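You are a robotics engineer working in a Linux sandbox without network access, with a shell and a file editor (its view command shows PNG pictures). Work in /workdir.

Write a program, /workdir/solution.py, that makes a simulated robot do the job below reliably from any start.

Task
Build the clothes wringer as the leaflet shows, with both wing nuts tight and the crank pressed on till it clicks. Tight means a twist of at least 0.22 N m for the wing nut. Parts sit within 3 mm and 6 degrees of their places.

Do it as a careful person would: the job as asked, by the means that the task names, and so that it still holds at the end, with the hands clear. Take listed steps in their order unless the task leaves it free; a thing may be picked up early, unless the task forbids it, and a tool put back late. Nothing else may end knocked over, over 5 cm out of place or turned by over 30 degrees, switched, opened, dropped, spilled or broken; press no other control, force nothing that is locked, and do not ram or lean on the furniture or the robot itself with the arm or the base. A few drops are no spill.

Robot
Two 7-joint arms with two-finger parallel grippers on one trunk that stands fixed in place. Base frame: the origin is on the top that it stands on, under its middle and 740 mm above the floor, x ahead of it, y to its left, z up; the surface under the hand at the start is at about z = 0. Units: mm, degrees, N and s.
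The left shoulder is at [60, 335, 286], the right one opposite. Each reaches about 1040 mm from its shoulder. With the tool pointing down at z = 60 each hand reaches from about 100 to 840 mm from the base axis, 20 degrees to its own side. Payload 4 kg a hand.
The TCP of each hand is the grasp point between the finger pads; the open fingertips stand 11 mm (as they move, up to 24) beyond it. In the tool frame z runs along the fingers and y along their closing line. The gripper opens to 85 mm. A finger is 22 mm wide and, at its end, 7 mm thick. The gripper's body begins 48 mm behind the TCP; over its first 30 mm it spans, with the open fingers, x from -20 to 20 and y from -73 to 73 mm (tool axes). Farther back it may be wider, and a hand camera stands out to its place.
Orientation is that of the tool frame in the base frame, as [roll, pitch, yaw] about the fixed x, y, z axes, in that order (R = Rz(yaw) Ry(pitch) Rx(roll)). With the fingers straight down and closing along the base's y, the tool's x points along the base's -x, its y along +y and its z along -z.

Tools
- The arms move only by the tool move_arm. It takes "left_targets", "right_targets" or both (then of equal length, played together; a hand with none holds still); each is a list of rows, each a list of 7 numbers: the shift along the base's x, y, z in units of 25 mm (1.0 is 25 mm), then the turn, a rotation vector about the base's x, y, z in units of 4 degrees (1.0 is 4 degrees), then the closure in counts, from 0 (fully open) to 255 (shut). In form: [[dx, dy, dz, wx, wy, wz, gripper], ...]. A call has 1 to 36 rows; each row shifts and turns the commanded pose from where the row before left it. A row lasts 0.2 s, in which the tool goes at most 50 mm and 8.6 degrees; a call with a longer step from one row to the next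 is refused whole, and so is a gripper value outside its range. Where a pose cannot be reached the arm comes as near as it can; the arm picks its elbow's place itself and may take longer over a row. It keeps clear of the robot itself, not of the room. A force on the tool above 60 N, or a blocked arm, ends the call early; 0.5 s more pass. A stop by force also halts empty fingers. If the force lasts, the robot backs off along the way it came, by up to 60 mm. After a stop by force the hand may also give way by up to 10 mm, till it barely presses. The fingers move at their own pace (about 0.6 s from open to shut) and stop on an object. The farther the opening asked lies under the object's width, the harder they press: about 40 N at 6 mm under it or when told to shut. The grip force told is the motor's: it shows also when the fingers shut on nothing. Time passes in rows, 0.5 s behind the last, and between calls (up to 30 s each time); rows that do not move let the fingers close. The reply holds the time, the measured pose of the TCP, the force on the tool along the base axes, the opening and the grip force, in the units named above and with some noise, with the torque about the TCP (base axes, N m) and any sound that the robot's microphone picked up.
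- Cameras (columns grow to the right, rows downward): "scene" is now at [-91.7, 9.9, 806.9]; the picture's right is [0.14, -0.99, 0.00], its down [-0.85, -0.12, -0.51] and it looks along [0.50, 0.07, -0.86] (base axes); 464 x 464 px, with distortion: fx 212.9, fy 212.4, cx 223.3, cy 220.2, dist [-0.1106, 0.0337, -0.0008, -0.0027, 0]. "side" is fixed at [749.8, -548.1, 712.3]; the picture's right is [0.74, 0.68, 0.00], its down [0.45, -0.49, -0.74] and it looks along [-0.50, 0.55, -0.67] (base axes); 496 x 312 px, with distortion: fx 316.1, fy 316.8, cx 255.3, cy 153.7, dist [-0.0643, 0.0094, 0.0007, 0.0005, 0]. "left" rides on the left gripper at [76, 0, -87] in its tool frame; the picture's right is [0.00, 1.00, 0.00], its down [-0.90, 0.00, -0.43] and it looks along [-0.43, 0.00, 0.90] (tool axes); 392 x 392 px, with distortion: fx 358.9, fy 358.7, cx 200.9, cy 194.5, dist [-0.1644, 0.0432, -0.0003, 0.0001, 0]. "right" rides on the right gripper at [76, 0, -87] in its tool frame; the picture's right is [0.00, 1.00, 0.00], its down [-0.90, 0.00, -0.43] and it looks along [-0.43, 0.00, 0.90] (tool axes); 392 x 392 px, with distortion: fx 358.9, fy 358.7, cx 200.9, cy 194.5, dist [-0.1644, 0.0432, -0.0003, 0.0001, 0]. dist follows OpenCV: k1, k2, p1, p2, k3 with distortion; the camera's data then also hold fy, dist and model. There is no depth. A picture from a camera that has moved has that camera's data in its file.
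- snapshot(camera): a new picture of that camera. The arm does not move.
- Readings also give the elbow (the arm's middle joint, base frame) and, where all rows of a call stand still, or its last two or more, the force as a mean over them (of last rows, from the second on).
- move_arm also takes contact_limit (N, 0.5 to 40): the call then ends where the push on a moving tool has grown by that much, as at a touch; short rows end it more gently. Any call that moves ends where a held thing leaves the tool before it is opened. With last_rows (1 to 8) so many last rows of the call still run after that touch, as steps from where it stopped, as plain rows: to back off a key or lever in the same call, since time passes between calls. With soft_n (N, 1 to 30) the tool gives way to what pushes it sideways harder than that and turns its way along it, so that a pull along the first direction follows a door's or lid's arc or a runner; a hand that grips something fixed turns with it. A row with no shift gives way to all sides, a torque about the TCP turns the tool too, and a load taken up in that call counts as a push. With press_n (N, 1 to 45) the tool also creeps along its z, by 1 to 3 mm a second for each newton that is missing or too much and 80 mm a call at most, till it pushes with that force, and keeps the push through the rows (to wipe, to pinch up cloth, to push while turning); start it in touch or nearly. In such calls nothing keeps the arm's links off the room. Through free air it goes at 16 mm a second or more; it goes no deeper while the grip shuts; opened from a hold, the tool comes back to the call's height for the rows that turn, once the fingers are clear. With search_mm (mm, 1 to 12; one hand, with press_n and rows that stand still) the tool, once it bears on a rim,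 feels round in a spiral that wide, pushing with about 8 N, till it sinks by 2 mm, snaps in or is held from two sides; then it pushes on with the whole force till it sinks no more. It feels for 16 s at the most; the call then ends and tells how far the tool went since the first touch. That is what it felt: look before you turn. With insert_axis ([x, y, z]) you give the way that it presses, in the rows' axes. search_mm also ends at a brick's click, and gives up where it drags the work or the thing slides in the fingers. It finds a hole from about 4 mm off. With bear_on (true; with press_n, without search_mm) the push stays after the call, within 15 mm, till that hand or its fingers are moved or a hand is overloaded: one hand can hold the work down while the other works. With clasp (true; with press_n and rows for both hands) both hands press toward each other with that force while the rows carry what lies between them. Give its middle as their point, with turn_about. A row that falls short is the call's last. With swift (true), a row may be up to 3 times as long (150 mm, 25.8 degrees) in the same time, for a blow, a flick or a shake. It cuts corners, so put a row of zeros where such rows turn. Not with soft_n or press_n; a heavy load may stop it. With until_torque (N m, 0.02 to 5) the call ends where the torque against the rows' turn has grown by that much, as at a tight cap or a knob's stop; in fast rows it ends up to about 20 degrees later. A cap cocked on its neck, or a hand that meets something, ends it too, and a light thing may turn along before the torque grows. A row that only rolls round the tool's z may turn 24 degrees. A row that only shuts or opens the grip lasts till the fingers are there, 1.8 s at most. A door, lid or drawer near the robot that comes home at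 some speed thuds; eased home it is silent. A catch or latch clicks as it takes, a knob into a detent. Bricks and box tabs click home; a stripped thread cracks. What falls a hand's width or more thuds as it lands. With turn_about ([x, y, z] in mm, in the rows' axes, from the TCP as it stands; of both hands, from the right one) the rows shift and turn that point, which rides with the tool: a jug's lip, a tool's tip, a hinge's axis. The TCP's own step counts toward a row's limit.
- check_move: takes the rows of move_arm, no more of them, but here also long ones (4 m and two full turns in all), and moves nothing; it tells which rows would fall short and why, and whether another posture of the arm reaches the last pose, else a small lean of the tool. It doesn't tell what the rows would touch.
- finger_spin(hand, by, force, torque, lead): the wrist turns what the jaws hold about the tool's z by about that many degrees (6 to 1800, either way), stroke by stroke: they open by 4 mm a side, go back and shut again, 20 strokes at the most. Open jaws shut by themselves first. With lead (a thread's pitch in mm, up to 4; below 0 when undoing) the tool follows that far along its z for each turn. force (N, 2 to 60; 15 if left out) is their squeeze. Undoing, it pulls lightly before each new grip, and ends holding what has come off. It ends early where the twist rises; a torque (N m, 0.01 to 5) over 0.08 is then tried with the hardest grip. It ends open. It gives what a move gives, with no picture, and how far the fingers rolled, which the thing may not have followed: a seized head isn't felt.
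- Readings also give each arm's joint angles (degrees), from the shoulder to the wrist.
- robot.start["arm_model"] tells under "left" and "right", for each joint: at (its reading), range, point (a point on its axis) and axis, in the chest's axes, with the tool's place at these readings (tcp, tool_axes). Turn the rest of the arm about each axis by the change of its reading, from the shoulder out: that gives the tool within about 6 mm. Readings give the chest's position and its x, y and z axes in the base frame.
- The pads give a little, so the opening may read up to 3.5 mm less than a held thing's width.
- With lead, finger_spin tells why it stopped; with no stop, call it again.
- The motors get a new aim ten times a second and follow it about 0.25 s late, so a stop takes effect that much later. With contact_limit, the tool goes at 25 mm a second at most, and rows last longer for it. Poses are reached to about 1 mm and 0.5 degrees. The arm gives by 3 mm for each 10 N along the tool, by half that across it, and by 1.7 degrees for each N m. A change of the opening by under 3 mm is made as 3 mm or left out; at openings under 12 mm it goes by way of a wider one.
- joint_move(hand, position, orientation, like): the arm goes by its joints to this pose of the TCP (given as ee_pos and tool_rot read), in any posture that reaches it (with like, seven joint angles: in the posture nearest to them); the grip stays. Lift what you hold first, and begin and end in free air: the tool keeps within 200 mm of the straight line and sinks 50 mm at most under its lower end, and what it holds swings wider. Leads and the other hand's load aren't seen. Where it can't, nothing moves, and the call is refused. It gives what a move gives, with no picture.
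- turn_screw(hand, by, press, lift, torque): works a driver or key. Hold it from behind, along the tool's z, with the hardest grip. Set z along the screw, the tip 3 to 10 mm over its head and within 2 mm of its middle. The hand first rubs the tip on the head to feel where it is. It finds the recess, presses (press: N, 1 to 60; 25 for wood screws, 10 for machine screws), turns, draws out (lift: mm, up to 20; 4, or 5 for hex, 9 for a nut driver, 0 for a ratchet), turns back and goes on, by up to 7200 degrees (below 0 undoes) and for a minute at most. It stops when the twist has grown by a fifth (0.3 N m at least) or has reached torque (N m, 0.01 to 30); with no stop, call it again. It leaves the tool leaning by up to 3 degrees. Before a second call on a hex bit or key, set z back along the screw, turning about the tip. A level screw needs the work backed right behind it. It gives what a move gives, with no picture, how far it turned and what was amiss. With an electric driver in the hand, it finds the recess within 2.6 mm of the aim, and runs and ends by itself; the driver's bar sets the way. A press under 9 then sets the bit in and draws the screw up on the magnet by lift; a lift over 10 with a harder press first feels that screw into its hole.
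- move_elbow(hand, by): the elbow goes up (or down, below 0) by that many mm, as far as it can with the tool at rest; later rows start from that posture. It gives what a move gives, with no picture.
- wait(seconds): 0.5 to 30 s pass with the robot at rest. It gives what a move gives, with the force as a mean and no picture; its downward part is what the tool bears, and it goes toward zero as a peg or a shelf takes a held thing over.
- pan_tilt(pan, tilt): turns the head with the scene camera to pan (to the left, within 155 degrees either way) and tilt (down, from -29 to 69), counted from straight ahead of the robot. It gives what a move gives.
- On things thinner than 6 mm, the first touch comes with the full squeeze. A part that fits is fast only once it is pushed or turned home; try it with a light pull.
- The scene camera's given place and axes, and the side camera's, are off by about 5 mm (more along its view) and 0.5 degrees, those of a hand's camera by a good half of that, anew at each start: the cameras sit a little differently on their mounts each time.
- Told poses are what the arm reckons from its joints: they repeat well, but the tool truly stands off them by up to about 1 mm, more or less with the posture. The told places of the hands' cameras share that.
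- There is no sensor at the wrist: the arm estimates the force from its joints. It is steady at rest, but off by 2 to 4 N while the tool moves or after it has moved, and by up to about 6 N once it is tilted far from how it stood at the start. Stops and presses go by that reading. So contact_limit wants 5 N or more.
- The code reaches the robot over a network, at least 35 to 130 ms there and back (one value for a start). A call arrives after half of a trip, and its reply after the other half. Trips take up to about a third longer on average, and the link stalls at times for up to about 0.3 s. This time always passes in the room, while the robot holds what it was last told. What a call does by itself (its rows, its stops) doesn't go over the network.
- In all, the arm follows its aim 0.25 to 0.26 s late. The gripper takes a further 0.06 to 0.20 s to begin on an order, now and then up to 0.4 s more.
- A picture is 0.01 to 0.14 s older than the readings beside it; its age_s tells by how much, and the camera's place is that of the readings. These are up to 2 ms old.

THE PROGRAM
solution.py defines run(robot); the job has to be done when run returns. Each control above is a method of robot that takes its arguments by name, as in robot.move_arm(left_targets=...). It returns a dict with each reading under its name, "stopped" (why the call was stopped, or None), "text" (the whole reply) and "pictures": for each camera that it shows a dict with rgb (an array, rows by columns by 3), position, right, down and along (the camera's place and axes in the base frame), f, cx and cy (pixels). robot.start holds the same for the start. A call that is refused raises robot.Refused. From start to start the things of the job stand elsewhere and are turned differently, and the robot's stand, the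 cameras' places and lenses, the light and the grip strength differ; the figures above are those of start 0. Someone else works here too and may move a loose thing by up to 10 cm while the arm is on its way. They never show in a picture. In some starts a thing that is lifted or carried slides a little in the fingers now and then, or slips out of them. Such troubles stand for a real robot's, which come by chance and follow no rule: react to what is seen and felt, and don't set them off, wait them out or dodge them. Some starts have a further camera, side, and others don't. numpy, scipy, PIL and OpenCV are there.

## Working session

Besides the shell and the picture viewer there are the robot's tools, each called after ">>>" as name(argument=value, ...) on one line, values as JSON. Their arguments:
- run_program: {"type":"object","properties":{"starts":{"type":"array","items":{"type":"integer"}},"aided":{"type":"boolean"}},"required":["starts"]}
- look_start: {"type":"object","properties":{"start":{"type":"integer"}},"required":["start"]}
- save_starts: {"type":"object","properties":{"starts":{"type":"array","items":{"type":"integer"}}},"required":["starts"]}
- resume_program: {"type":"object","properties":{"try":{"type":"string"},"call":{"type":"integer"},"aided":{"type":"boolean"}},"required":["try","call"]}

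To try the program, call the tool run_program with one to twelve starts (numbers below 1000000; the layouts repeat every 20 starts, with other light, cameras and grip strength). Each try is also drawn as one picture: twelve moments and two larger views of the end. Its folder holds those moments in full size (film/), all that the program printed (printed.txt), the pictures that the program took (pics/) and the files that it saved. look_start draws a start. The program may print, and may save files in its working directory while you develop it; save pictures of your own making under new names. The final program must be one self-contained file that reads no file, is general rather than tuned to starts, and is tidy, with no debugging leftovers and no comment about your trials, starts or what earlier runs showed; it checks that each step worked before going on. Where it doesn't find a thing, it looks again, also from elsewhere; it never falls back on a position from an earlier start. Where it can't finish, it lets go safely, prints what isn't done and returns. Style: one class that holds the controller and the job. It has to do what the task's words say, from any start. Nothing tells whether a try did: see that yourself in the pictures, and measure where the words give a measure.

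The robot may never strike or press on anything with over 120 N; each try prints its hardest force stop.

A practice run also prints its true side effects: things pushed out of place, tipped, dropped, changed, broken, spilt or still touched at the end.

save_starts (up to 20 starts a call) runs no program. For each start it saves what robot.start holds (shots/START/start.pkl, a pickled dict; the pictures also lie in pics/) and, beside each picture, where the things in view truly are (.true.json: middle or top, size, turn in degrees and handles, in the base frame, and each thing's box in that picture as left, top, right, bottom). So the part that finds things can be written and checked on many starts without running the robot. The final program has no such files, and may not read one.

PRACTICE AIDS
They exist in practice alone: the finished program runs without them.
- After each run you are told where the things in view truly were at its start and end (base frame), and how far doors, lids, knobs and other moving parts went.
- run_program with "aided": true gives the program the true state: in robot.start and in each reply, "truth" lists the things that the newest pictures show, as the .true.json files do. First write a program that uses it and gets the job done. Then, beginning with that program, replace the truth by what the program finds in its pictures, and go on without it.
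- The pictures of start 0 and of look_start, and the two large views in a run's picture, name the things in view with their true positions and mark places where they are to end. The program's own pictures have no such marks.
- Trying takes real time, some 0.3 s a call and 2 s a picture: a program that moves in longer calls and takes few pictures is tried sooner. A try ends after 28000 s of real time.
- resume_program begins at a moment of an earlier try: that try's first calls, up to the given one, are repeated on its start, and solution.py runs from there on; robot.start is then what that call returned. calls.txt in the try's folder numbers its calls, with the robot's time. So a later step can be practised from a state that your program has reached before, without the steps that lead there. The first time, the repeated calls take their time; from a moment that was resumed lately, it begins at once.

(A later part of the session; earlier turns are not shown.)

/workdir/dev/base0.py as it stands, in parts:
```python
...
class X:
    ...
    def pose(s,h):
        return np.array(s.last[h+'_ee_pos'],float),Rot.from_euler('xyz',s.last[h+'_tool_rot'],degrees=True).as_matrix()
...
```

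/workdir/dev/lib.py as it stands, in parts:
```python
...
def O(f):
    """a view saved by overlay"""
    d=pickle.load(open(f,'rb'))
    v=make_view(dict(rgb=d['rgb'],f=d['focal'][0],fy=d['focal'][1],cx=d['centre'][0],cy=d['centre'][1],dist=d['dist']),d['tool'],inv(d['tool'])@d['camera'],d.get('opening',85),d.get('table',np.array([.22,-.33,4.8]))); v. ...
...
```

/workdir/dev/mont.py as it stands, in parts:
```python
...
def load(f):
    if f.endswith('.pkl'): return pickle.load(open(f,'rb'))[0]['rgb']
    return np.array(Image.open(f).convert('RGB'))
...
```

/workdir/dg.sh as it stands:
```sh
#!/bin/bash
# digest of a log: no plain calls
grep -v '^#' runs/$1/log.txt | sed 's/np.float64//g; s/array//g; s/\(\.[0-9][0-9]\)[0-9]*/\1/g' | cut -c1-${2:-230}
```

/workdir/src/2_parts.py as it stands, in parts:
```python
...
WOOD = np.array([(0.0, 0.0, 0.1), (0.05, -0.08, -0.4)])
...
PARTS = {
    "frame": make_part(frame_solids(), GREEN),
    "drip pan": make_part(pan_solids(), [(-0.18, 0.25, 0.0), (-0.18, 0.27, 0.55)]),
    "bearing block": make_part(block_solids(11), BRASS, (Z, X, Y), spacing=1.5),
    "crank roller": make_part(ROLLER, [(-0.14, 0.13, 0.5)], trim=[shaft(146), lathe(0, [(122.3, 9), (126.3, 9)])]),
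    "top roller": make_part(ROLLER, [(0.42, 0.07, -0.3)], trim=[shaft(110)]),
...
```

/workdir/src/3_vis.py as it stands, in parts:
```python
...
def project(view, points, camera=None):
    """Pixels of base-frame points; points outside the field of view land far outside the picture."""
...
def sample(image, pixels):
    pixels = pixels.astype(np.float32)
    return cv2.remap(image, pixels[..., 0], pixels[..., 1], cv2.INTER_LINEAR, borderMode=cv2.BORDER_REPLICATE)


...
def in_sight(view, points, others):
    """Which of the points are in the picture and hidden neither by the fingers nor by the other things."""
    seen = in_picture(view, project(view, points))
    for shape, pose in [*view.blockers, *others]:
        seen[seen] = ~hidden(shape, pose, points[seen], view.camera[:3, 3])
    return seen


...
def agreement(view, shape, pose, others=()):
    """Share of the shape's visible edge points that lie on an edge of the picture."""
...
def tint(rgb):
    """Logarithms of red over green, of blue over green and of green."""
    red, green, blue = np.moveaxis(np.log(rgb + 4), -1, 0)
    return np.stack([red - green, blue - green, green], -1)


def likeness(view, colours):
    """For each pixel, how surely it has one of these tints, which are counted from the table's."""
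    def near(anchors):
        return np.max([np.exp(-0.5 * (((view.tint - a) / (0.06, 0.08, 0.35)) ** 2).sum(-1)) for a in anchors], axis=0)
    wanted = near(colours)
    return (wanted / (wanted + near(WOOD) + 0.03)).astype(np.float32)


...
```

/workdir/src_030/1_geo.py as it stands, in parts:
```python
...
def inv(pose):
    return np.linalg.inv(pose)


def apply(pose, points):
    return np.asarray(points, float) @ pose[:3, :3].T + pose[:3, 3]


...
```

```bash
cd /workdir; ./dg.sh 030_start52 200 | grep -n -B6 -A16 "TROUBLE crank roller it is no longer" | head -40; echo; ./dg.sh 030_start55 200 | grep -n -B4 -A14 "TROUBLE drip pan it is no longer" | head -24
```

```text
54-SEATED bearing block True [0.4 0.11 0.2 0. 0.04 -0.07] 0.96 0.2 TRUE [516.0, 141.0, 56.0] y12.0 t0 d[-0.05 -0.06 -0.2 ]
55-==== KEEP crank roller 177
56-inspect crank roller []
57-inspect crank roller []
58-inspect crank roller []
59-inspect crank roller []
60:TROUBLE crank roller it is no longer where it was
61-found leaf spring [328.81 -268.42 3.15] 180 [0. 0. 1.] 1.48
62-found top roller [314.8 370.5 23.14] 0 [0. 0. 1.] 1.45
63-found pressure block [359.99 -204.38 17.09] -89 [-0. 0. 1.] 1.41
64-found crank [203.63 24.75 14.78] -89 [0.09 0.99 0.05] 1.39
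65-found wing nut [226.63 159.27 2.98] 180 [0. 0. 1.] 1.37
66-found top bar [329.14 -350.51 3.36] 180 [-0. -0. 1.] 1.37
67-found pressure block [421.99 -204.37 17.06] 92 [0. -0. 1.] 1.35
68-found wing nut [205.8 75.61 12.01] -161 [-0.32 0.95 0. ] 1.33
69-missing ['crank roller'] [('crank roller', [330.0, 441.0, 24.0], -90.0, 90)]
70-SEATED crank roller True [-0.93 -0.96 0.31 -0.03 -0.15 0.01] 0.45 0.44 TRUE [330.0, 441.0, 24.0] y-90.0 t90 d[36. -337.72 -48.96]
71-==== KEEP top roller 225
72-inspect top roller [((1.39), ([314.79, 370.81, 23.37]), 180, ([-0., -0., 1.])), ((1.39), ([314.79, 370.81, 23.37]), 0, ([0., 0., 1.])), ((1.07), ([321.8 , 370.84, 23.02]), 180, ([-0., -0., 1.]))]
73-plan top roller 0.65 left ((0.26), (0.00), ((0.38), 0), ([-20. , 0. , 13.8, 0. , 0. , 0. ]), (179.88), (-166.76))
74-near [-0.36 -0.3 0.33] [314.43 370.51 23.7 ] [0. 0. 90.] 0.96 TRUE [315.0, 371.0, 24.0] y-90.0 t90 d[-0.57 -0.49 0.3 ]
75-near [0.19 -0.2 0.12] [314.62 370.31 23.81] [-0. 0. 90.] 0.84 TRUE [315.0, 371.0, 24.0] y-90.0 t90 d[-0.38 -0.69 0.19]
76-held [0.48 -0.01 0.28 0.15 -0.04 0.12] seen [0.35 0.02 0.07 0.15 0.36 0.15] 0.73 0.8 TRUE [315.0, 371.0, 24.0] y-90.0 t90 d[-0.4 -0.87 0.18]

19-inspect drip pan [((1.29), ([330.08, 243.2 , 3.91]), 180, ([-0., 0., 1.])), ((1.29), ([330.08, 243.2 , 3.91]), 0, ([0., -0., 1.])), ((1.23), ([335.86, 243.21, 3.52]), 180, ([0., 0., 1.]))]
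20-plan drip pan 0.51 right ((0.42), (0.00), ((0.08), 0), ([7.4 , 0. , 29.26, 0. , 10. , 0. ]), (179.82), (-85.43))
21-near [1.77 -0.74 0.65] [331.84 242.46 4.57] [0. -0. 90.] 0.81 TRUE [330.0, 243.0, 15.0] y0.0 t0 d[1.84 -0.53 -0.57]
22-near [0.26 0.01 0.64] [332.11 242.48 5.2 ] [0. -0. 90.] 0.03 TRUE [275.0, 228.0, 15.0] y0.0 t0 d[57.08 14.59 -1.2 ]
23:TROUBLE drip pan it is no longer where it was
24-found leaf spring [329.34 -318.59 3.05] 180 [0. 0. 1.] 1.51
25-found bearing block [298.4 -254.33 14.07] 90 [0. -0. 1.] 1.45
26-found wing nut [250.86 18.17 12.06] 128 [0.32 0.95 -0. ] 1.41
27-found bearing block [236.46 -254.94 13.99] -88 [0. 0. 1.] 1.4
28-found crank roller [312.18 391.33 23.44] 0 [-0. -0. 1.] 1.39
29-found top bar [329.18 -400.62 3.14] 180 [-0. -0. 1.] 1.39
30-found top roller [315.17 321.21 23.31] -180 [0. 0. 1.] 1.39
31-found wing nut [237.85 107.76 3.07] 1 [0. 0. 1.] 1.35
32-found pressure block [360.37 -254.15 17.1 ] -90 [0. 0. 1.] 1.35
33-found crank [217.18 -26.74 14.7 ] -89 [0.09 0.99 0.05] 1.31
34-found pressure block [435.4 -260.72 17.06] 123 [0. -0. 1.] 1.26
35-found drip pan [273.01 230.16 2.51] 1 [0. 0. 1.] 1.2
36-missing [] []
37-SEATED drip pan False [0.49 0.11 0.15 -0.02 0.05 0.53] 0.23 0.01 TRUE [275.0, 228.0, 15.0] y0.0 t0 d[235.69 93.52 -10.91]
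--
62-inspect drip pan []
63-inspect drip pan []
64-inspect drip pan []
65-inspect drip pan []
```

```bash
cd /workdir; ls runs/030_start52 | grep -E "o1[78]|o2[0-2]" | head -30; cat dev/lib.py; cat dev/mont.py; cat dev/t_find.py
```

```text
o177_seated.jpg
o177_seated.pkl
o182_inspect.jpg
o182_inspect.pkl
o187_inspect.jpg
o187_inspect.pkl
o216_survey0.jpg
o216_survey0.pkl
o216_survey1.jpg
o216_survey1.pkl
o216_survey2.jpg
o216_survey2.pkl
o216_survey3.jpg
o216_survey3.pkl
o216_survey4.jpg
o216_survey4.pkl
o225_seated.jpg
o225_seated.pkl
import sys,pickle,json,glob,os,time
sys.path.insert(0,'/workdir/dev')
from mont import mont
import re
_src=''.join(open(f'/workdir/src/{f}').read() for f in ('1_geo.py','0_dev.py','2_parts.py','3_vis.py'))
exec(_src)
def log(*a): print(*a)
SETS=['/workdir/runs/006_start3','/workdir/runs/006_start16']+[f'/workdir/runs/007_start{s}' for s in (12,25,49,77,104,131)]
NOMINAL=np.eye(4); NOMINAL[:3,:3]=np.array([[0,1,0],[-np.cos(np.radians(25.5)),0,-np.sin(np.radians(25.5))],[-np.sin(np.radians(25.5)),0,np.cos(np.radians(25.5))]]).T; NOMINAL[:3,3]=[76,0,-87]
CAL=pickle.load(open('/workdir/dev/cal.pkl','rb'))
TABLE={D+h[:4]:tint(np.median(np.vstack([pickle.load(open(f'{D}/{h}_s{i}.pkl','rb'))[0]['rgb'].reshape(-1,3) for i in (0,1)]),0)) for D in SETS for h in SIDE}
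def V(f,cal=None):
    p,o=pickle.load(open(f,'rb'))[:2]
    tool=camera_of(p)@inv(NOMINAL)
    v=make_view(p,tool,NOMINAL if cal is None else NOMINAL@nudge(cal[3:9]),85,TABLE.get(f.rsplit('/',1)[0]+f.rsplit('/',1)[1][:4],np.array([.22,-.33,4.8]))); v.name=f; v.truth=o.get('truth'); return v
def L(D,h,n,cal=True): return V(f'{D}/{h}_{n}.pkl' if os.path.exists(f'{D}/{h}_{n}.pkl') else f'{D}/{n}.pkl',CAL[D,h] if cal else None)
def O(f):
    """a view saved by overlay"""
    d=pickle.load(open(f,'rb'))
    v=make_view(dict(rgb=d['rgb'],f=d['focal'][0],fy=d['focal'][1],cx=d['centre'][0],cy=d['centre'][1],dist=d['dist']),d['tool'],inv(d['tool'])@d['camera'],d.get('opening',85),d.get('table',np.array([.22,-.33,4.8]))); v.poses=d['poses']; v.name=f; return v
def truth(d,name=None): return [t for t in json.load(open(d+'/truth.json')) if name in (None,t['name'])]
def draw(view,items,scale=3,crop=None,raw=False,gain=1.0):
    im=cv2.resize((view.rgb*gain).clip(0,255).astype(np.uint8),None,fx=scale,fy=scale,interpolation=cv2.INTER_CUBIC)
    allp=[]
    for it in items:
        _,px,nn=seen_edges(view,*it)
        allp.append(px)
        if not raw:
            for q in px: cv2.circle(im,tuple(int(round(x)) for x in (q+0.5)*scale-0.5),1,(0,255,255),-1)
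    if crop:
        c=(np.vstack(allp).min(0)+np.vstack(allp).max(0))/2*scale if sum(map(len,allp)) else np.array(im.shape[1::-1])/2
        im=cv2.getRectSubPix(im,(crop,crop),tuple(np.round(c)))
    return im[::-1,::-1].copy()
def ortho(view,pose,u,v,res=6,grid=10,gain=1.0):
    U,W=np.meshgrid(np.arange(u[0],u[1],1/res),np.arange(v[1],v[0],-1/res))
    im=sample(view.rgb,project(view,apply(pose,np.stack([U,W,0*U],-1)))); im=(im*gain).clip(0,255).astype(np.uint8)
    for a in range(int(np.ceil(u[0]/grid))*grid,int(u[1]),grid):
        x=int(round((a-u[0])*res)); im[::6,x]=(0,255,255); cv2.putText(im,str(a),(x+2,12),0,0.4,(255,255,255),1)
    for b in range(int(np.ceil(v[0]/grid))*grid+grid*(v[0]%grid==0),int(v[1]),grid):
        y=int(round((v[1]-b)*res)); im[y,::6]=(0,255,255); cv2.putText(im,str(b),(0,y-2),0,0.4,(255,255,255),1)
    return im
import sys,pickle,numpy as np,cv2,json
from PIL import Image
def load(f):
    if f.endswith('.pkl'): return pickle.load(open(f,'rb'))[0]['rgb']
    return np.array(Image.open(f).convert('RGB'))
def mont(fs,cols,scale=1,rot=False,out='/tmp/m.png',label=True):
    ims=[]
    for f in fs:
        im=load(f) if isinstance(f,str) else f
        if rot: im=im[::-1,::-1]
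        im=cv2.resize(im,None,fx=scale,fy=scale,interpolation=cv2.INTER_CUBIC if scale>=1 else cv2.INTER_AREA)
        if label and isinstance(f,str): cv2.putText(im,f.split('/')[-1][:-4],(3,14),0,0.5,(255,255,0),1)
        ims.append(im)
    h=max(i.shape[0] for i in ims); w=max(i.shape[1] for i in ims)
    rows=(len(ims)+cols-1)//cols
    W=np.zeros((rows*h,cols*w,3),np.uint8)
    for k,im in enumerate(ims): W[(k//cols)*h:(k//cols)*h+im.shape[0],(k%cols)*w:(k%cols)*w+im.shape[1]]=im
    Image.fromarray(W).save(out)
if __name__=='__main__':
    a=sys.argv
    mont(a[5:],int(a[2]),float(a[3]),a[4]=='r',a[1])
exec(open('/workdir/dev/lib.py').read())
R={}
for D in SETS:
    t0=time.time(); T=truth(D)
    vs=[L(D,h,n) for h in SIDE for n in ('s0','s1')]
    others=find_leaflet(vs)+ROBOT
    for name,part in PARTS.items():
        tr=[t for t in T if t['name'].replace('wringer ','')==name]
        for t in tr: t['best']=None
        for v in vs:
            for s in search(v,name,others):
                d=[norm((true_pose(t)-s.pose)[:2,3]) for t in tr]; t=tr[int(np.argmin(d))]; P=true_pose(t)
                ang=min(norm(six_of(inv(P@S)@s.pose)[3:]) for S in ([np.eye(4)] if 'crank' in name else [np.eye(4),HALF_TURN]))
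                good=min(d)<(5 if name!='crank' else 12) and ang<15
                if t['tilt']==90 and name=='wing nut': good=min(d)<14 and s.rest is part.rests[1]
                kind='good' if good else 'wrong' if min(d)<30 else 'false'
                R.setdefault((name,kind),[]).append(s.score)
                if kind!='false' and (t['best'] is None or s.score>t['best'][0]): t['best']=(round(s.score,2),kind,round(min(d),1),round(ang))
                if kind=='false' and s.score>1.05: print('  ',v.name[14:],name,kind,s.pose[:3,3],round(s.score,2),round(min(d),1),round(ang))
        for t in tr:
            if not t['best'] or t['best'][1]!='good': print('MISSED',D,t['name'],t['centre'],t['best'])
            else: R.setdefault((name,'best'),[]).append(t['best'][0])
        if name=='frame': others=others+[(FRAME,true_pose(tr[0]))]
    print(D,time.time()-t0)
for k in sorted(R): print(k,len(R[k]),np.percentile(R[k],[0,50,100]))
```

```bash
cd /workdir; python3 dev/mont.py /tmp/m.png 3 0.6 n runs/030_start52/o182_inspect.jpg runs/030_start52/o187_inspect.jpg runs/030_start52/o216_survey*.jpg | head; head -20 runs/030_start52/log.txt >/dev/null; grep -E "^found" runs/030_start52/log.txt | head -12
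```

```text
found bearing block [235.81 -204.53 14. ] 90 [-0. 0. 1.] 1.55
found bearing block [301.89 -185. 13.99] -154 [0. -0. 1.] 1.52
found leaf spring [328.93 -268.5 3.15] 180 [0. -0. 1.] 1.51
found pressure block [360.25 -204.11 17.11] 90 [0. -0. 1.] 1.4
found wing nut [205.62 75.14 12. ] -162 [-0.32 0.95 0. ] 1.39
found top roller [315.09 370.49 23.2 ] -180 [0. -0. 1.] 1.38
found crank [203.37 24.73 14.8 ] -89 [0.09 0.99 0.05] 1.38
found top bar [329.24 -350.43 3.17] -180 [0. -0. 1.] 1.36
found pressure block [422.04 -204.78 17.03] 91 [0. -0. 1.] 1.36
found wing nut [226.45 159.19 2.99] -180 [0. 0. 1.] 1.32
found drip pan [329.68 292.27 2.81] 0 [0. -0. 1.] 1.29
found crank roller [312.33 440.69 23.5 ] 0 [-0. 0. 1.] 1.2
```

View /tmp/m.png

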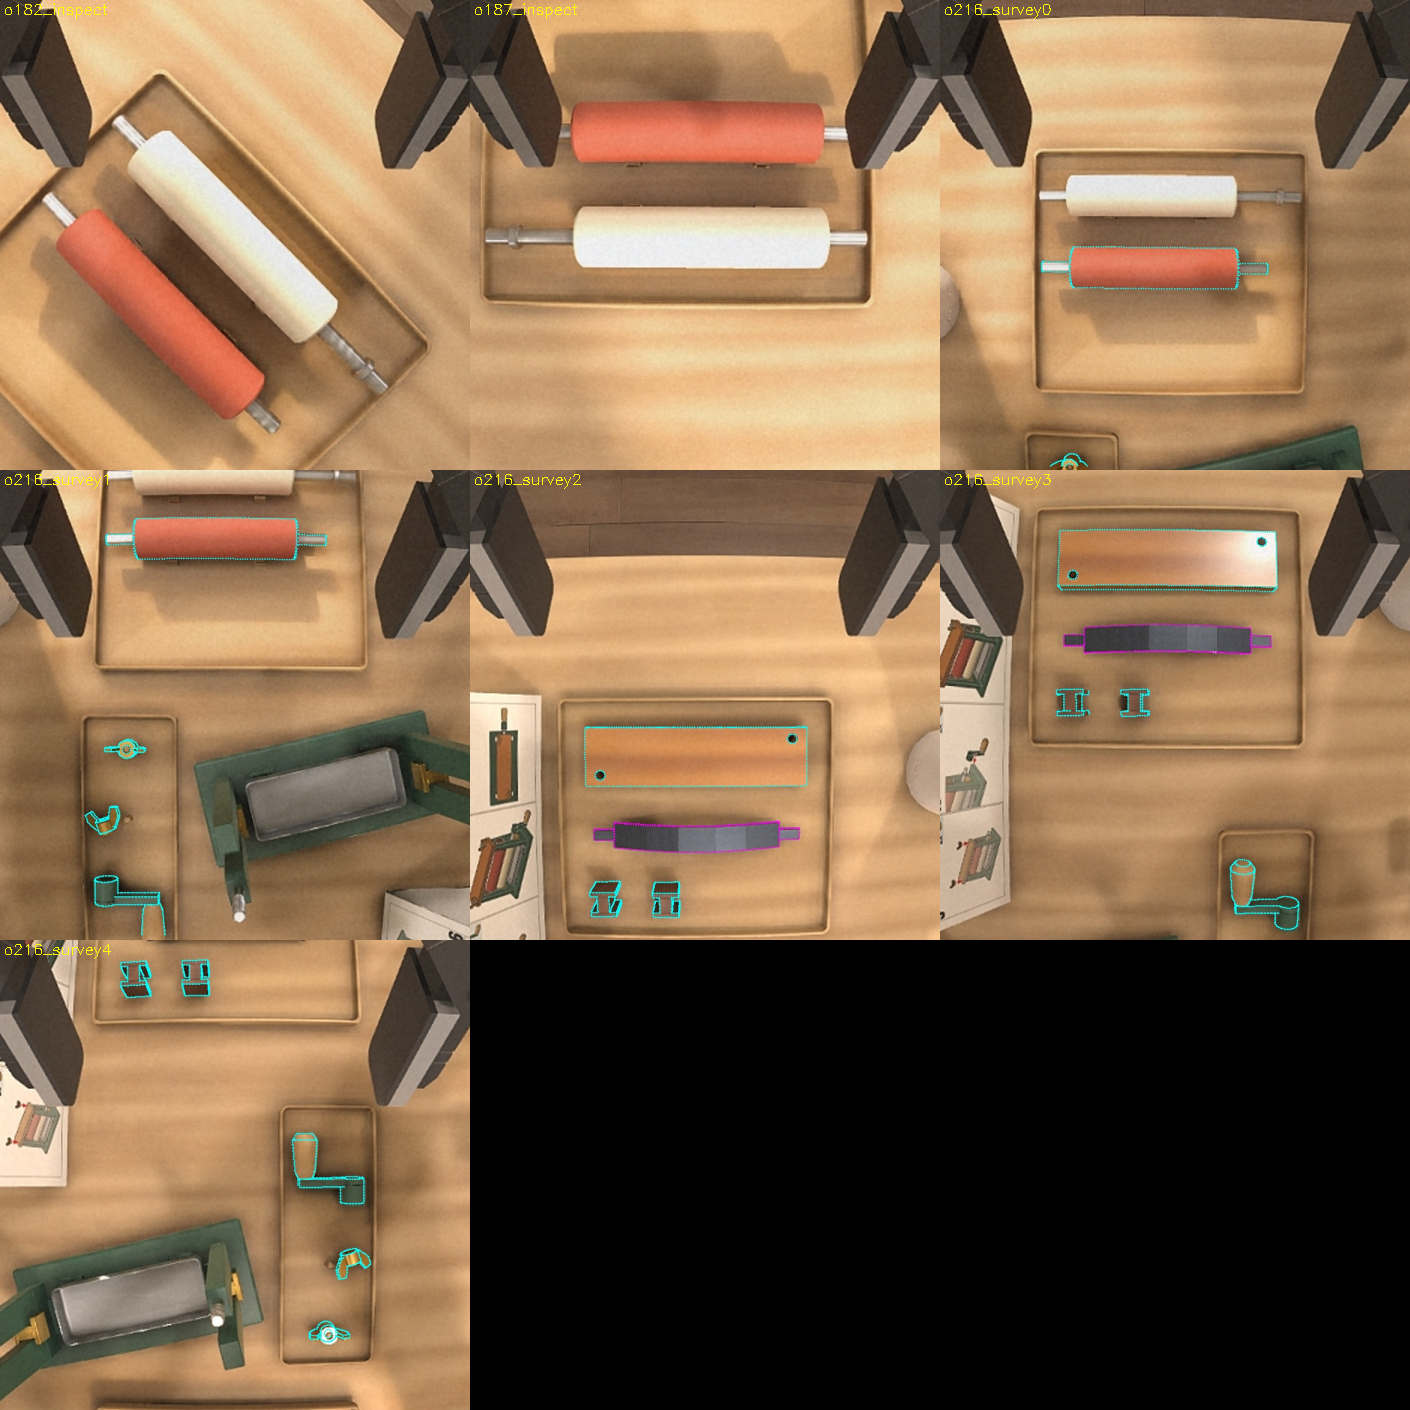

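```bash
cd /workdir; ls runs/*/o*_survey*.pkl | wc -l; ls runs/*/o*_inspect.pkl | wc -l; ls shots | tr '\n' ' '; cat > dev/t_col.py <<'E'
exec(open('/workdir/dev/lib.py').read())
import collections
S=collections.defaultdict(list)
fs=sorted(glob.glob('/workdir/runs/02[78]_*/o*_[si][un]*.pkl')+glob.glob('/workdir/runs/030_*/o*_[si][un]*.pkl'))
for f in fs:
    d=pickle.load(open(f,'rb'))
    if not d['poses'] or 'table' not in d: continue
    # name of each pose from the log is unknown: match with the run's start truth
    run=f.split('/')[-2]
    v=O(f)
    for P in d['poses']:
        best=None
        for name,part in PARTS.items():
            if name=='frame': continue
            r=max(part.rests,key=lambda r:r.pose[2,:3]@P[2,:3])
            if abs(P[2,3]-r.pose[2,3]-3.5)>2.5 or r.pose[2,:3]@P[2,:3]<0.98: continue
            pts=apply(P@inv(r.pose),r.points[r.on])
            if in_sight(v,pts,()).mean()<0.9: continue
            a=agreement(v,part,P)
            if a>0.7 and (best is None or a>best[0]): best=(a,name,pts)
        if best:
            a,name,pts=best
            px=project(v,pts[None])
            S[name].append((f,sample(v.tint.astype(np.float32),px)[0],sample(v.rgb,px)[0],sample(likeness(v,PARTS[name].colours),px)[0].mean(),d['table']))
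pickle.dump(dict(S),open('/tmp/col.pkl','wb'))
for n,l in S.items():
    print(n,len(l),'like pct',np.percentile([x[3] for x in l],[0,2,10,50,90]).round(2))
E
time python3 dev/t_col.py
```

```text
940
333
0 1 10 11 12 13 14 15 16 17 18 19 2 3 4 5 6 7 8 9 top roller 189 like pct [0.   0.   0.   0.87 0.9 ]
crank roller 57 like pct [0.   0.07 0.66 0.91 0.93]
drip pan 67 like pct [0.87 0.87 0.9  0.95 0.96]
crank 212 like pct [0.36 0.55 0.7  0.81 0.86]
leaf spring 229 like pct [0.68 0.73 0.81 0.86 0.88]
bearing block 231 like pct [0.   0.37 0.74 0.85 0.89]
top bar 194 like pct [0.12 0.26 0.36 0.69 0.81]
pressure block 375 like pct [0.39 0.6  0.7  0.79 0.84]
wing nut 255 like pct [0.59 0.68 0.72 0.8  0.87]
real	0m55.069s
user	0m54.505s
sys	0m0.599s
```

```bash
cd /workdir; cat > dev/t_col2.py <<'E'
exec(open('/workdir/dev/lib.py').read())
S=pickle.load(open('/tmp/col.pkl','rb'))
r=S['top roller']+S['crank roller']
S['top roller']=[x for x in r if np.median(x[1][:,0])>0.15]; S['crank roller']=[x for x in r if np.median(x[1][:,0])<=0.15]
from scipy.cluster.vq import kmeans2
def near(t,anch): return np.max([np.exp(-0.5*(((t-a)/(0.06,0.08,0.35))**2).sum(-1)) for a in anch],0)
for n,l in S.items():
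    T=np.vstack([x[1] for x in l]); 
    lk=lambda t:near(t,PARTS[n].colours)/(near(t,PARTS[n].colours)+near(t,WOOD)+.03)
    m=np.array([lk(x[1]).mean() for x in l])
    print(n,len(l),np.percentile(m,[0,2,10,50]).round(2),'have',PARTS[n].colours.tolist())
    bad=T[lk(T)<0.3]
    if len(bad)>30:
        c,lab=kmeans2(bad/(0.06,0.08,0.35),4,minit='++',seed=1)
        for k in range(4): print('    ',(c[k]*(0.06,0.08,0.35)).round(2),round((lab==k).sum()/len(T),3))
    print('   worst',[(l[i][0][14:],round(m[i],2)) for i in np.argsort(m)[:3]])
tb=np.array(list({tuple(x[4].round(2)) for l in S.values() for x in l})); print(tb.min(0),tb.max(0),len(tb))
E
python3 dev/t_col2.py
```

```text
top roller 140 [0.58 0.6  0.76 0.88] have [[0.42, 0.07, -0.3]]
     [ 0.21  0.04 -0.95] 0.008
     [ 0.2   0.05 -0.23] 0.057
     [-0.16  0.17  0.53] 0.012
     [ 0.56 -0.06 -0.46] 0.003
   worst [('030_start43/o275_survey0.pkl', np.float64(0.58)), ('030_start43/o510_survey0.pkl', np.float64(0.59)), ('030_start43/o234_survey0.pkl', np.float64(0.59))]
crank roller 106 [0.58 0.63 0.7  0.91] have [[-0.14, 0.13, 0.5]]
     [-0.05  0.06 -0.1 ] 0.014
     [-0.28  0.28  0.83] 0.024
     [0.03 0.06 0.12] 0.009
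     [-0.04  0.07 -0.86] 0.004
   worst [('030_start52/o057_survey0.pkl', np.float64(0.58)), ('030_start44/o191_survey1.pkl', np.float64(0.61)), ('030_start44/o191_survey0.pkl', np.float64(0.63))]
drip pan 67 [0.87 0.87 0.9  0.95] have [[-0.18, 0.25, 0.0], [-0.18, 0.27, 0.55]]
     [-0.02  0.02 -0.44] 0.007
     [-0.06  0.09 -0.34] 0.009
     [-0.34  0.15 -0.53] 0.0
     [-0.02  0.01 -0.01] 0.003
   worst [('030_start55/o058_survey0.pkl', np.float64(0.87)), ('028_start45/o148_survey1.pkl', np.float64(0.87)), ('027_start45/o057_survey1.pkl', np.float64(0.88))]
crank 212 [0.35 0.54 0.7  0.81] have [[-0.42, 0.12, -0.25]]
     [-0.24  0.04 -0.66] 0.042
     [-0.08 -0.02 -0.29] 0.025
     [-0.2   0.06 -0.26] 0.029
     [-0.15  0.01 -0.7 ] 0.024
   worst [('028_start19/o057_survey4.pkl', np.float64(0.35)), ('028_start19/o057_survey3.pkl', np.float64(0.5)), ('030_start59/o057_survey4.pkl', np.float64(0.53))]
leaf spring 229 [0.69 0.74 0.81 0.87] have [[-0.25, 0.38, -0.45]]
     [-0.11  0.19 -0.68] 0.02
     [-0.14  0.23 -0.19] 0.01
     [-0.05  0.1  -0.55] 0.014
     [-0.09  0.15 -0.32] 0.024
   worst [('030_start44/o058_survey3.pkl', np.float64(0.69)), ('030_start44/o380_survey3.pkl', np.float64(0.71)), ('028_start19/o057_survey3.pkl', np.float64(0.71))]
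bearing block 231 [0.   0.37 0.73 0.85] have [[0.08, -0.47, -0.1], [0.0, -0.35, 0.45], [-0.17, -0.12, 0.75], [-0.21, 0.22, 0.8]]
     [-0.08  0.01  0.23] 0.019
     [ 0.06  0.1  -0.52] 0.021
     [ 0.01 -0.19 -0.12] 0.036
     [-0.02 -0.08 -0.23] 0.005
   worst [('028_start45/o057_survey3.pkl', np.float64(0.0)), ('030_start57/o160_survey3.pkl', np.float64(0.0)), ('030_start47/o390_inspect.pkl', np.float64(0.0))]
top bar 194 [0.12 0.26 0.36 0.69] have [[0.16, -0.13, -0.05], [0.1, 0.03, 0.25]]
     [ 0.02  0.01 -0.13] 0.022
     [-0.05  0.16  0.34] 0.078
     [ 0.23 -0.22 -1.42] 0.012
     [-0.2   0.26  0.65] 0.036
   worst [('030_start44/o333_survey3.pkl', np.float64(0.12)), ('027_start66/o056_survey3.pkl', np.float64(0.19)), ('030_start44/o242_survey3.pkl', np.float64(0.23))]
pressure block 375 [0.4  0.61 0.71 0.79] have [[0.11, 0.07, -0.6], [0.05, 0.15, -0.25]]
     [ 0.02  0.   -0.26] 0.01
     [-0.02  0.05 -0.09] 0.006
     [-0.12  0.24 -0.14] 0.002
     [ 0.08 -0.05 -0.53] 0.002
   worst [('030_start44/o287_survey3.pkl', np.float64(0.4)), ('030_start44/o287_survey3.pkl', np.float64(0.5)), ('030_start47/o943_survey4.pkl', np.float64(0.54))]
wing nut 255 [0.59 0.7  0.74 0.81] have [[0.08, -0.47, -0.1], [0.0, -0.35, 0.45], [-0.17, -0.12, 0.75], [-0.21, 0.22, 0.8]]
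     [ 0.07 -0.24 -0.41] 0.021
     [-0.02 -0.08  0.04] 0.021
     [ 0.21 -0.66 -0.61] 0.018
     [ 0.02 -0.18 -0.14] 0.028
   worst [('030_start41/o058_survey4.pkl', np.float64(0.59)), ('030_start53/o059_survey4.pkl', np.float64(0.61)), ('027_start66/o707_survey4.pkl', np.float64(0.62))]
[ 0.17 -0.39  4.48] [ 0.31 -0.27  5.03] 52
```

```bash
cd /workdir; ./dg.sh 030_start41 210 | grep -A32 "INJECTED" | grep -v -E "^found (leaf|top|crank|wing|press|drip)|^frame" | head -22; echo ....; ./dg.sh 030_start47 210 | grep -A60 "TROUBLE pressure block it slipped" | grep -v -E "^found (leaf|top|crank|wing|bear|drip)|^frame" | head -26
```

```text
INJECTED DROP
TROUBLE bearing block it slipped out of the fingers
found bearing block [248.06 -152.87 14.03] 90 [0. -0. 1.] 1.41
found bearing block [239.88 183.65 14.01] -62 [-0. 0. 1.] 1.31
missing [] []
SEATED bearing block False [-2.73 0.41 0.28 -0.04 -0.11 -0.02] 0.57 0.0 TRUE [238.0, 183.0, 17.0] y117.0 t157 d[-25.01 76.47 -39.18]
SEATED bearing block False [-1.27 0.31 0.15 -0.03 -0.09 -0.02] 0.33 0.0 TRUE [238.0, 183.0, 17.0] y117.0 t157 d[-26.46 76.56 -39.07]
plan bearing block 0.84 left ((0.28), (0.00), ((0.55), 44), ([0. , 8.2 , 25.85, -7.85, 7.85, 89.75]), (-179.71), (11.28))
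inspect bearing block [((1.58), ([247.75, -154.23, 14.12]), 90, ([0., 0., 1.])), ((1.58), ([247.75, -154.23, 14.12]), -90, ([-0., -0., 1.])), ((1.12), ([248.54, -154.16, 15.68]), -90, ([-0., 1., 0.]))]
plan bearing block 0.89 left ((0.33), (0.00), ((0.55), 44), ([0. , 8.2 , 25.85, -7.85, 7.85, 89.75]), (-179.90), (11.28))
near [-0.54 -0.82 0.06] [247.21 -155.05 14.18] [0.02 -0. 89.98] 0.92 TRUE [249.0, -155.0, 15.0] y-90.0 t0 d[0.04 -1.79 0.82]
near [0.18 0.12 0.44] [247.39 -154.93 14.62] [0.03 0.02 89.97] 0.85 TRUE [249.0, -155.0, 15.0] y-90.0 t0 d[-0.08 -1.61 0.38]
held [0.74 0.06 -0.53 -0.04 0.09 -0.48] seen [0.55 0.04 0.09 -0.01 -0.31 -0.48] 0.7 0.7 TRUE [249.0, -155.0, 15.0] y-90.0 t0 d[-0.56 -2.14 0.39]
watch 0.34 0.74 0.76 TRUE [240.0, 212.0, 266.0] y101.0 t0 d[0.3 0.56 0.7 ]
watch 0.44 0.77 0.78 TRUE [308.0, 226.0, 186.0] y101.0 t1 d[-0.61 0.32 0.44]
POKE bearing block [0. 0.] -0.7
SEATED bearing block True [0.22 0.27 0.09 -0.03 0.02 -0.07] 0.91 0.17 TRUE [308.0, 225.0, 56.0] y102.0 t0 d[-0.36 -0.27 -0.09]
==== KEEP bearing block 203
inspect bearing block [((1.22), ([240.46, 182.71, 13.98]), -59, ([-0., -0., 1.])), ((1.22), ([240.46, 182.7 , 13.98]), 121, ([0., 0., 1.])), ((1.07), ([239.49, 182.23, 15.74]), 121, ([-0., 1., -0.]))]
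plan bearing block 1.13 right ((0.49), (0.08), ((0.55), 44), ([-0. , -8.2 , 25.85, 7.85, -7.85, 89.75]), (30.61), (11.47))
near [0.43 1.44 -0.02] [240.89 184.14 13.96] [-0.02 -0. 89.98] 0.44 TRUE [238.0, 183.0, 17.0] y117.0 t157 d[-0.31 -3.09 3.04]
near [-1.99 -0.92 1.53] [238.9 183.23 15.49] [-0.02 -0.01 89.98] 0.44 TRUE [238.0, 183.0, 17.0] y117.0 t157 d[-0.17 -0.91 1.51]
....
TROUBLE pressure block it slipped out of the fingers
found pressure block [351.74 -233.37 17.01] 28 [0. -0. 1.] 1.13
found pressure block [404.49 -178.71 17. ] -124 [-0. 0. 1.] 1.08
missing [] []
SEATED pressure block False [-0.16 -0.41 0.04 0.03 -0.05 -0.06] 0.42 0.16 TRUE [405.0, -179.0, 14.0] y-125.0 t0 d[-304.77 -13.71 -117.24]
SEATED pressure block False [-0.21 0.06 0.03 -0. 0.16 0.06] 0.37 0.12 TRUE [405.0, -179.0, 14.0] y-125.0 t0 d[-304.3 -13.49 -118.4 ]
plan pressure block 0.41 right ((0.11), (0.00), ((0.29), 0), ([-0. , -8.2 , 28.85, 7.85, 7.85, -89.75]), (145.62), (-174.51))
inspect pressure block [((1.23), ([404.45, -177.52, 16.87]), -124, ([0., 0., 1.])), ((1.22), ([404.45, -177.52, 16.87]), 56, ([-0., -0., 1.])), ((0.9), ([405.56, -177.92, 15.75]), -124, ([-0., 1., -0.]))]
plan pressure block 0.41 right ((0.11), (0.00), ((0.29), 0), ([-0. , -8.2 , 28.85, 7.85, 7.85, -89.75]), (146.04), (-174.51))
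near [1.86 0.39 -0.29] [406.3 -177.13 16.59] [-0. -0.01 89.99] 0.7 TRUE [405.0, -179.0, 14.0] y-125.0 t0 d[2.28 -0.02 -2.59]
near [-0.45 0.61 -3.03] [405.85 -176.52 13.55] [-0. 0.01 89.99] 0.83 TRUE [405.0, -179.0, 14.0] y-125.0 t0 d[2.53 0.7 0.45]
held [-1.54 -0.08 -0.61 0.05 0.09 -0.22] seen [-2.33 -0. 0.88 0. 0.14 -0.2 ] 0.76 0.84 TRUE [406.0, -177.0, 14.0] y-125.0 t0 d[2.41 0.61 0.45]
watch 0.75 0.73 0.77 TRUE [294.0, 116.0, 262.0] y-85.0 t0 d[2.18 -0.5 0.68]
watch 0.71 0.7 0.73 TRUE [363.0, 124.0, 191.0] y-85.0 t0 d[2.09 -0.47 0.39]
POKE pressure block [0. 0.] 47.57
watch 0.64 0.76 0.74 TRUE [363.0, 124.0, 190.0] y-85.0 t0 d[2.06 -0.01 0.66]
POKE pressure block [0. 0.] 47.39
watch 0.7 0.72 0.75 TRUE [362.0, 123.0, 190.0] y-85.0 t0 d[2.14 -1.02 0.25]
POKE pressure block [1. 0.] 47.67
watch 0.59 0.73 0.75 TRUE [362.0, 125.0, 190.0] y-85.0 t0 d[2.01 -0.95 0.79]
POKE pressure block [-1. 0.] -0.41
SEATED pressure block True [1.39 -0.26 0.07 -0.04 -0.12 -0.24] 0.82 0.59 TRUE [362.0, 122.0, 132.0] y-85.0 t1 d[-2.49 0.57 0.44]
==== KEEP pressure block 432
inspect pressure block [((1.26), ([350.52, -232.29, 17.18]), 30, ([-0., -0., 1.])), ((1.26), ([350.52, -232.29, 17.18]), -150, ([0., 0., 1.])), ((0.96), ([350.91, -232.96, 15.7 ]), -112, ([1., 0., 0.]))]
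plan pressure block 0.39 right ((0.11), (7.17e-05), ((0.27), 0), ([-0. , -8.2 , 28.85, 7.85, 7.85, -89.75]), (-60.19), (-174.51))
near [0.15 -0.84 0.14] [350.67 -233.13 17.32] [-0. -0. 90.] 0.79 TRUE [351.0, -234.0, 18.0] y29.0 t0 d[-0.14 -0.92 0.68]
```

```bash
cd /workdir; ls runs/030_start47 | grep -E "o(39|40|41)[0-9]_.*jpg"; ./dg.sh 030_start47 210 | grep -A60 "KEEP pressure block 432" | grep -v -E "^found (leaf|top|crank|wing|bear|drip)|^frame" | sed -n 4,20p; python3 dev/mont.py /tmp/m.png 3 0.6 n $(ls runs/030_start47/o{39,40}?_{insp,near,held}*.jpg 2>/dev/null)  $(ls runs/030_start41/o2[01]?_{insp,near}*.jpg | head -2)
```

```text
o390_inspect.jpg
o395_near.jpg
o399_near.jpg
o402_held.jpg
o409_aim.jpg
o412_aim.jpg
o416_aim.jpg
near [0.15 -0.84 0.14] [350.67 -233.13 17.32] [-0. -0. 90.] 0.79 TRUE [351.0, -234.0, 18.0] y29.0 t0 d[-0.14 -0.92 0.68]
near [0.28 0.46 0.19] [350.95 -232.67 17.52] [0.01 -0.01 89.99] 0.83 TRUE [351.0, -234.0, 18.0] y29.0 t0 d[-0.6 -1.19 0.48]
held [-0.7 0.19 -0.47 -0.02 0.1 -0.3 ] seen [-0.7 0.19 -0.05 -0.04 -0.55 -0.29] 0.73 0.74 TRUE [351.0, -234.0, 18.0] y29.0 t0 d[-0.66 -1.45 0.48]
watch 1.33 0.66 0.7 TRUE [310.0, -73.0, 261.0] y-85.0 t0 d[1.61 -1.52 0.24]
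watch 0.97 0.72 0.77 TRUE [380.0, -66.0, 191.0] y-85.0 t0 d[2.46 -0.88 0.5 ]
POKE pressure block [0. 0.] 47.99
watch 0.94 0.69 0.75 TRUE [380.0, -66.0, 190.0] y-85.0 t0 d[2.43 -0.89 0.5 ]
POKE pressure block [0. 0.] 13.72
watch 0.58 0.74 0.75 TRUE [380.0, -66.0, 154.0] y-85.0 t0 d[1.81 -0.86 -0.01]
POKE pressure block [0. 0.] 14.12
watch 0.55 0.75 0.75 TRUE [380.0, -66.0, 154.0] y-85.0 t0 d[1.85 -0.85 0.18]
POKE pressure block [1. 0.] 13.9
watch 0.66 0.73 0.72 TRUE [380.0, -66.0, 154.0] y-85.0 t0 d[1.68 -0.82 1.05]
POKE pressure block [-1. 0.] 14.23
watch 0.77 0.77 0.77 TRUE [380.0, -66.0, 155.0] y-85.0 t0 d[1.85 -0.99 0.18]
POKE pressure block [0. 1.] 13.82
watch 0.64 0.74 0.75 TRUE [379.0, -66.0, 155.0] y-85.0 t0 d[1.87 -0.93 0.64]
```

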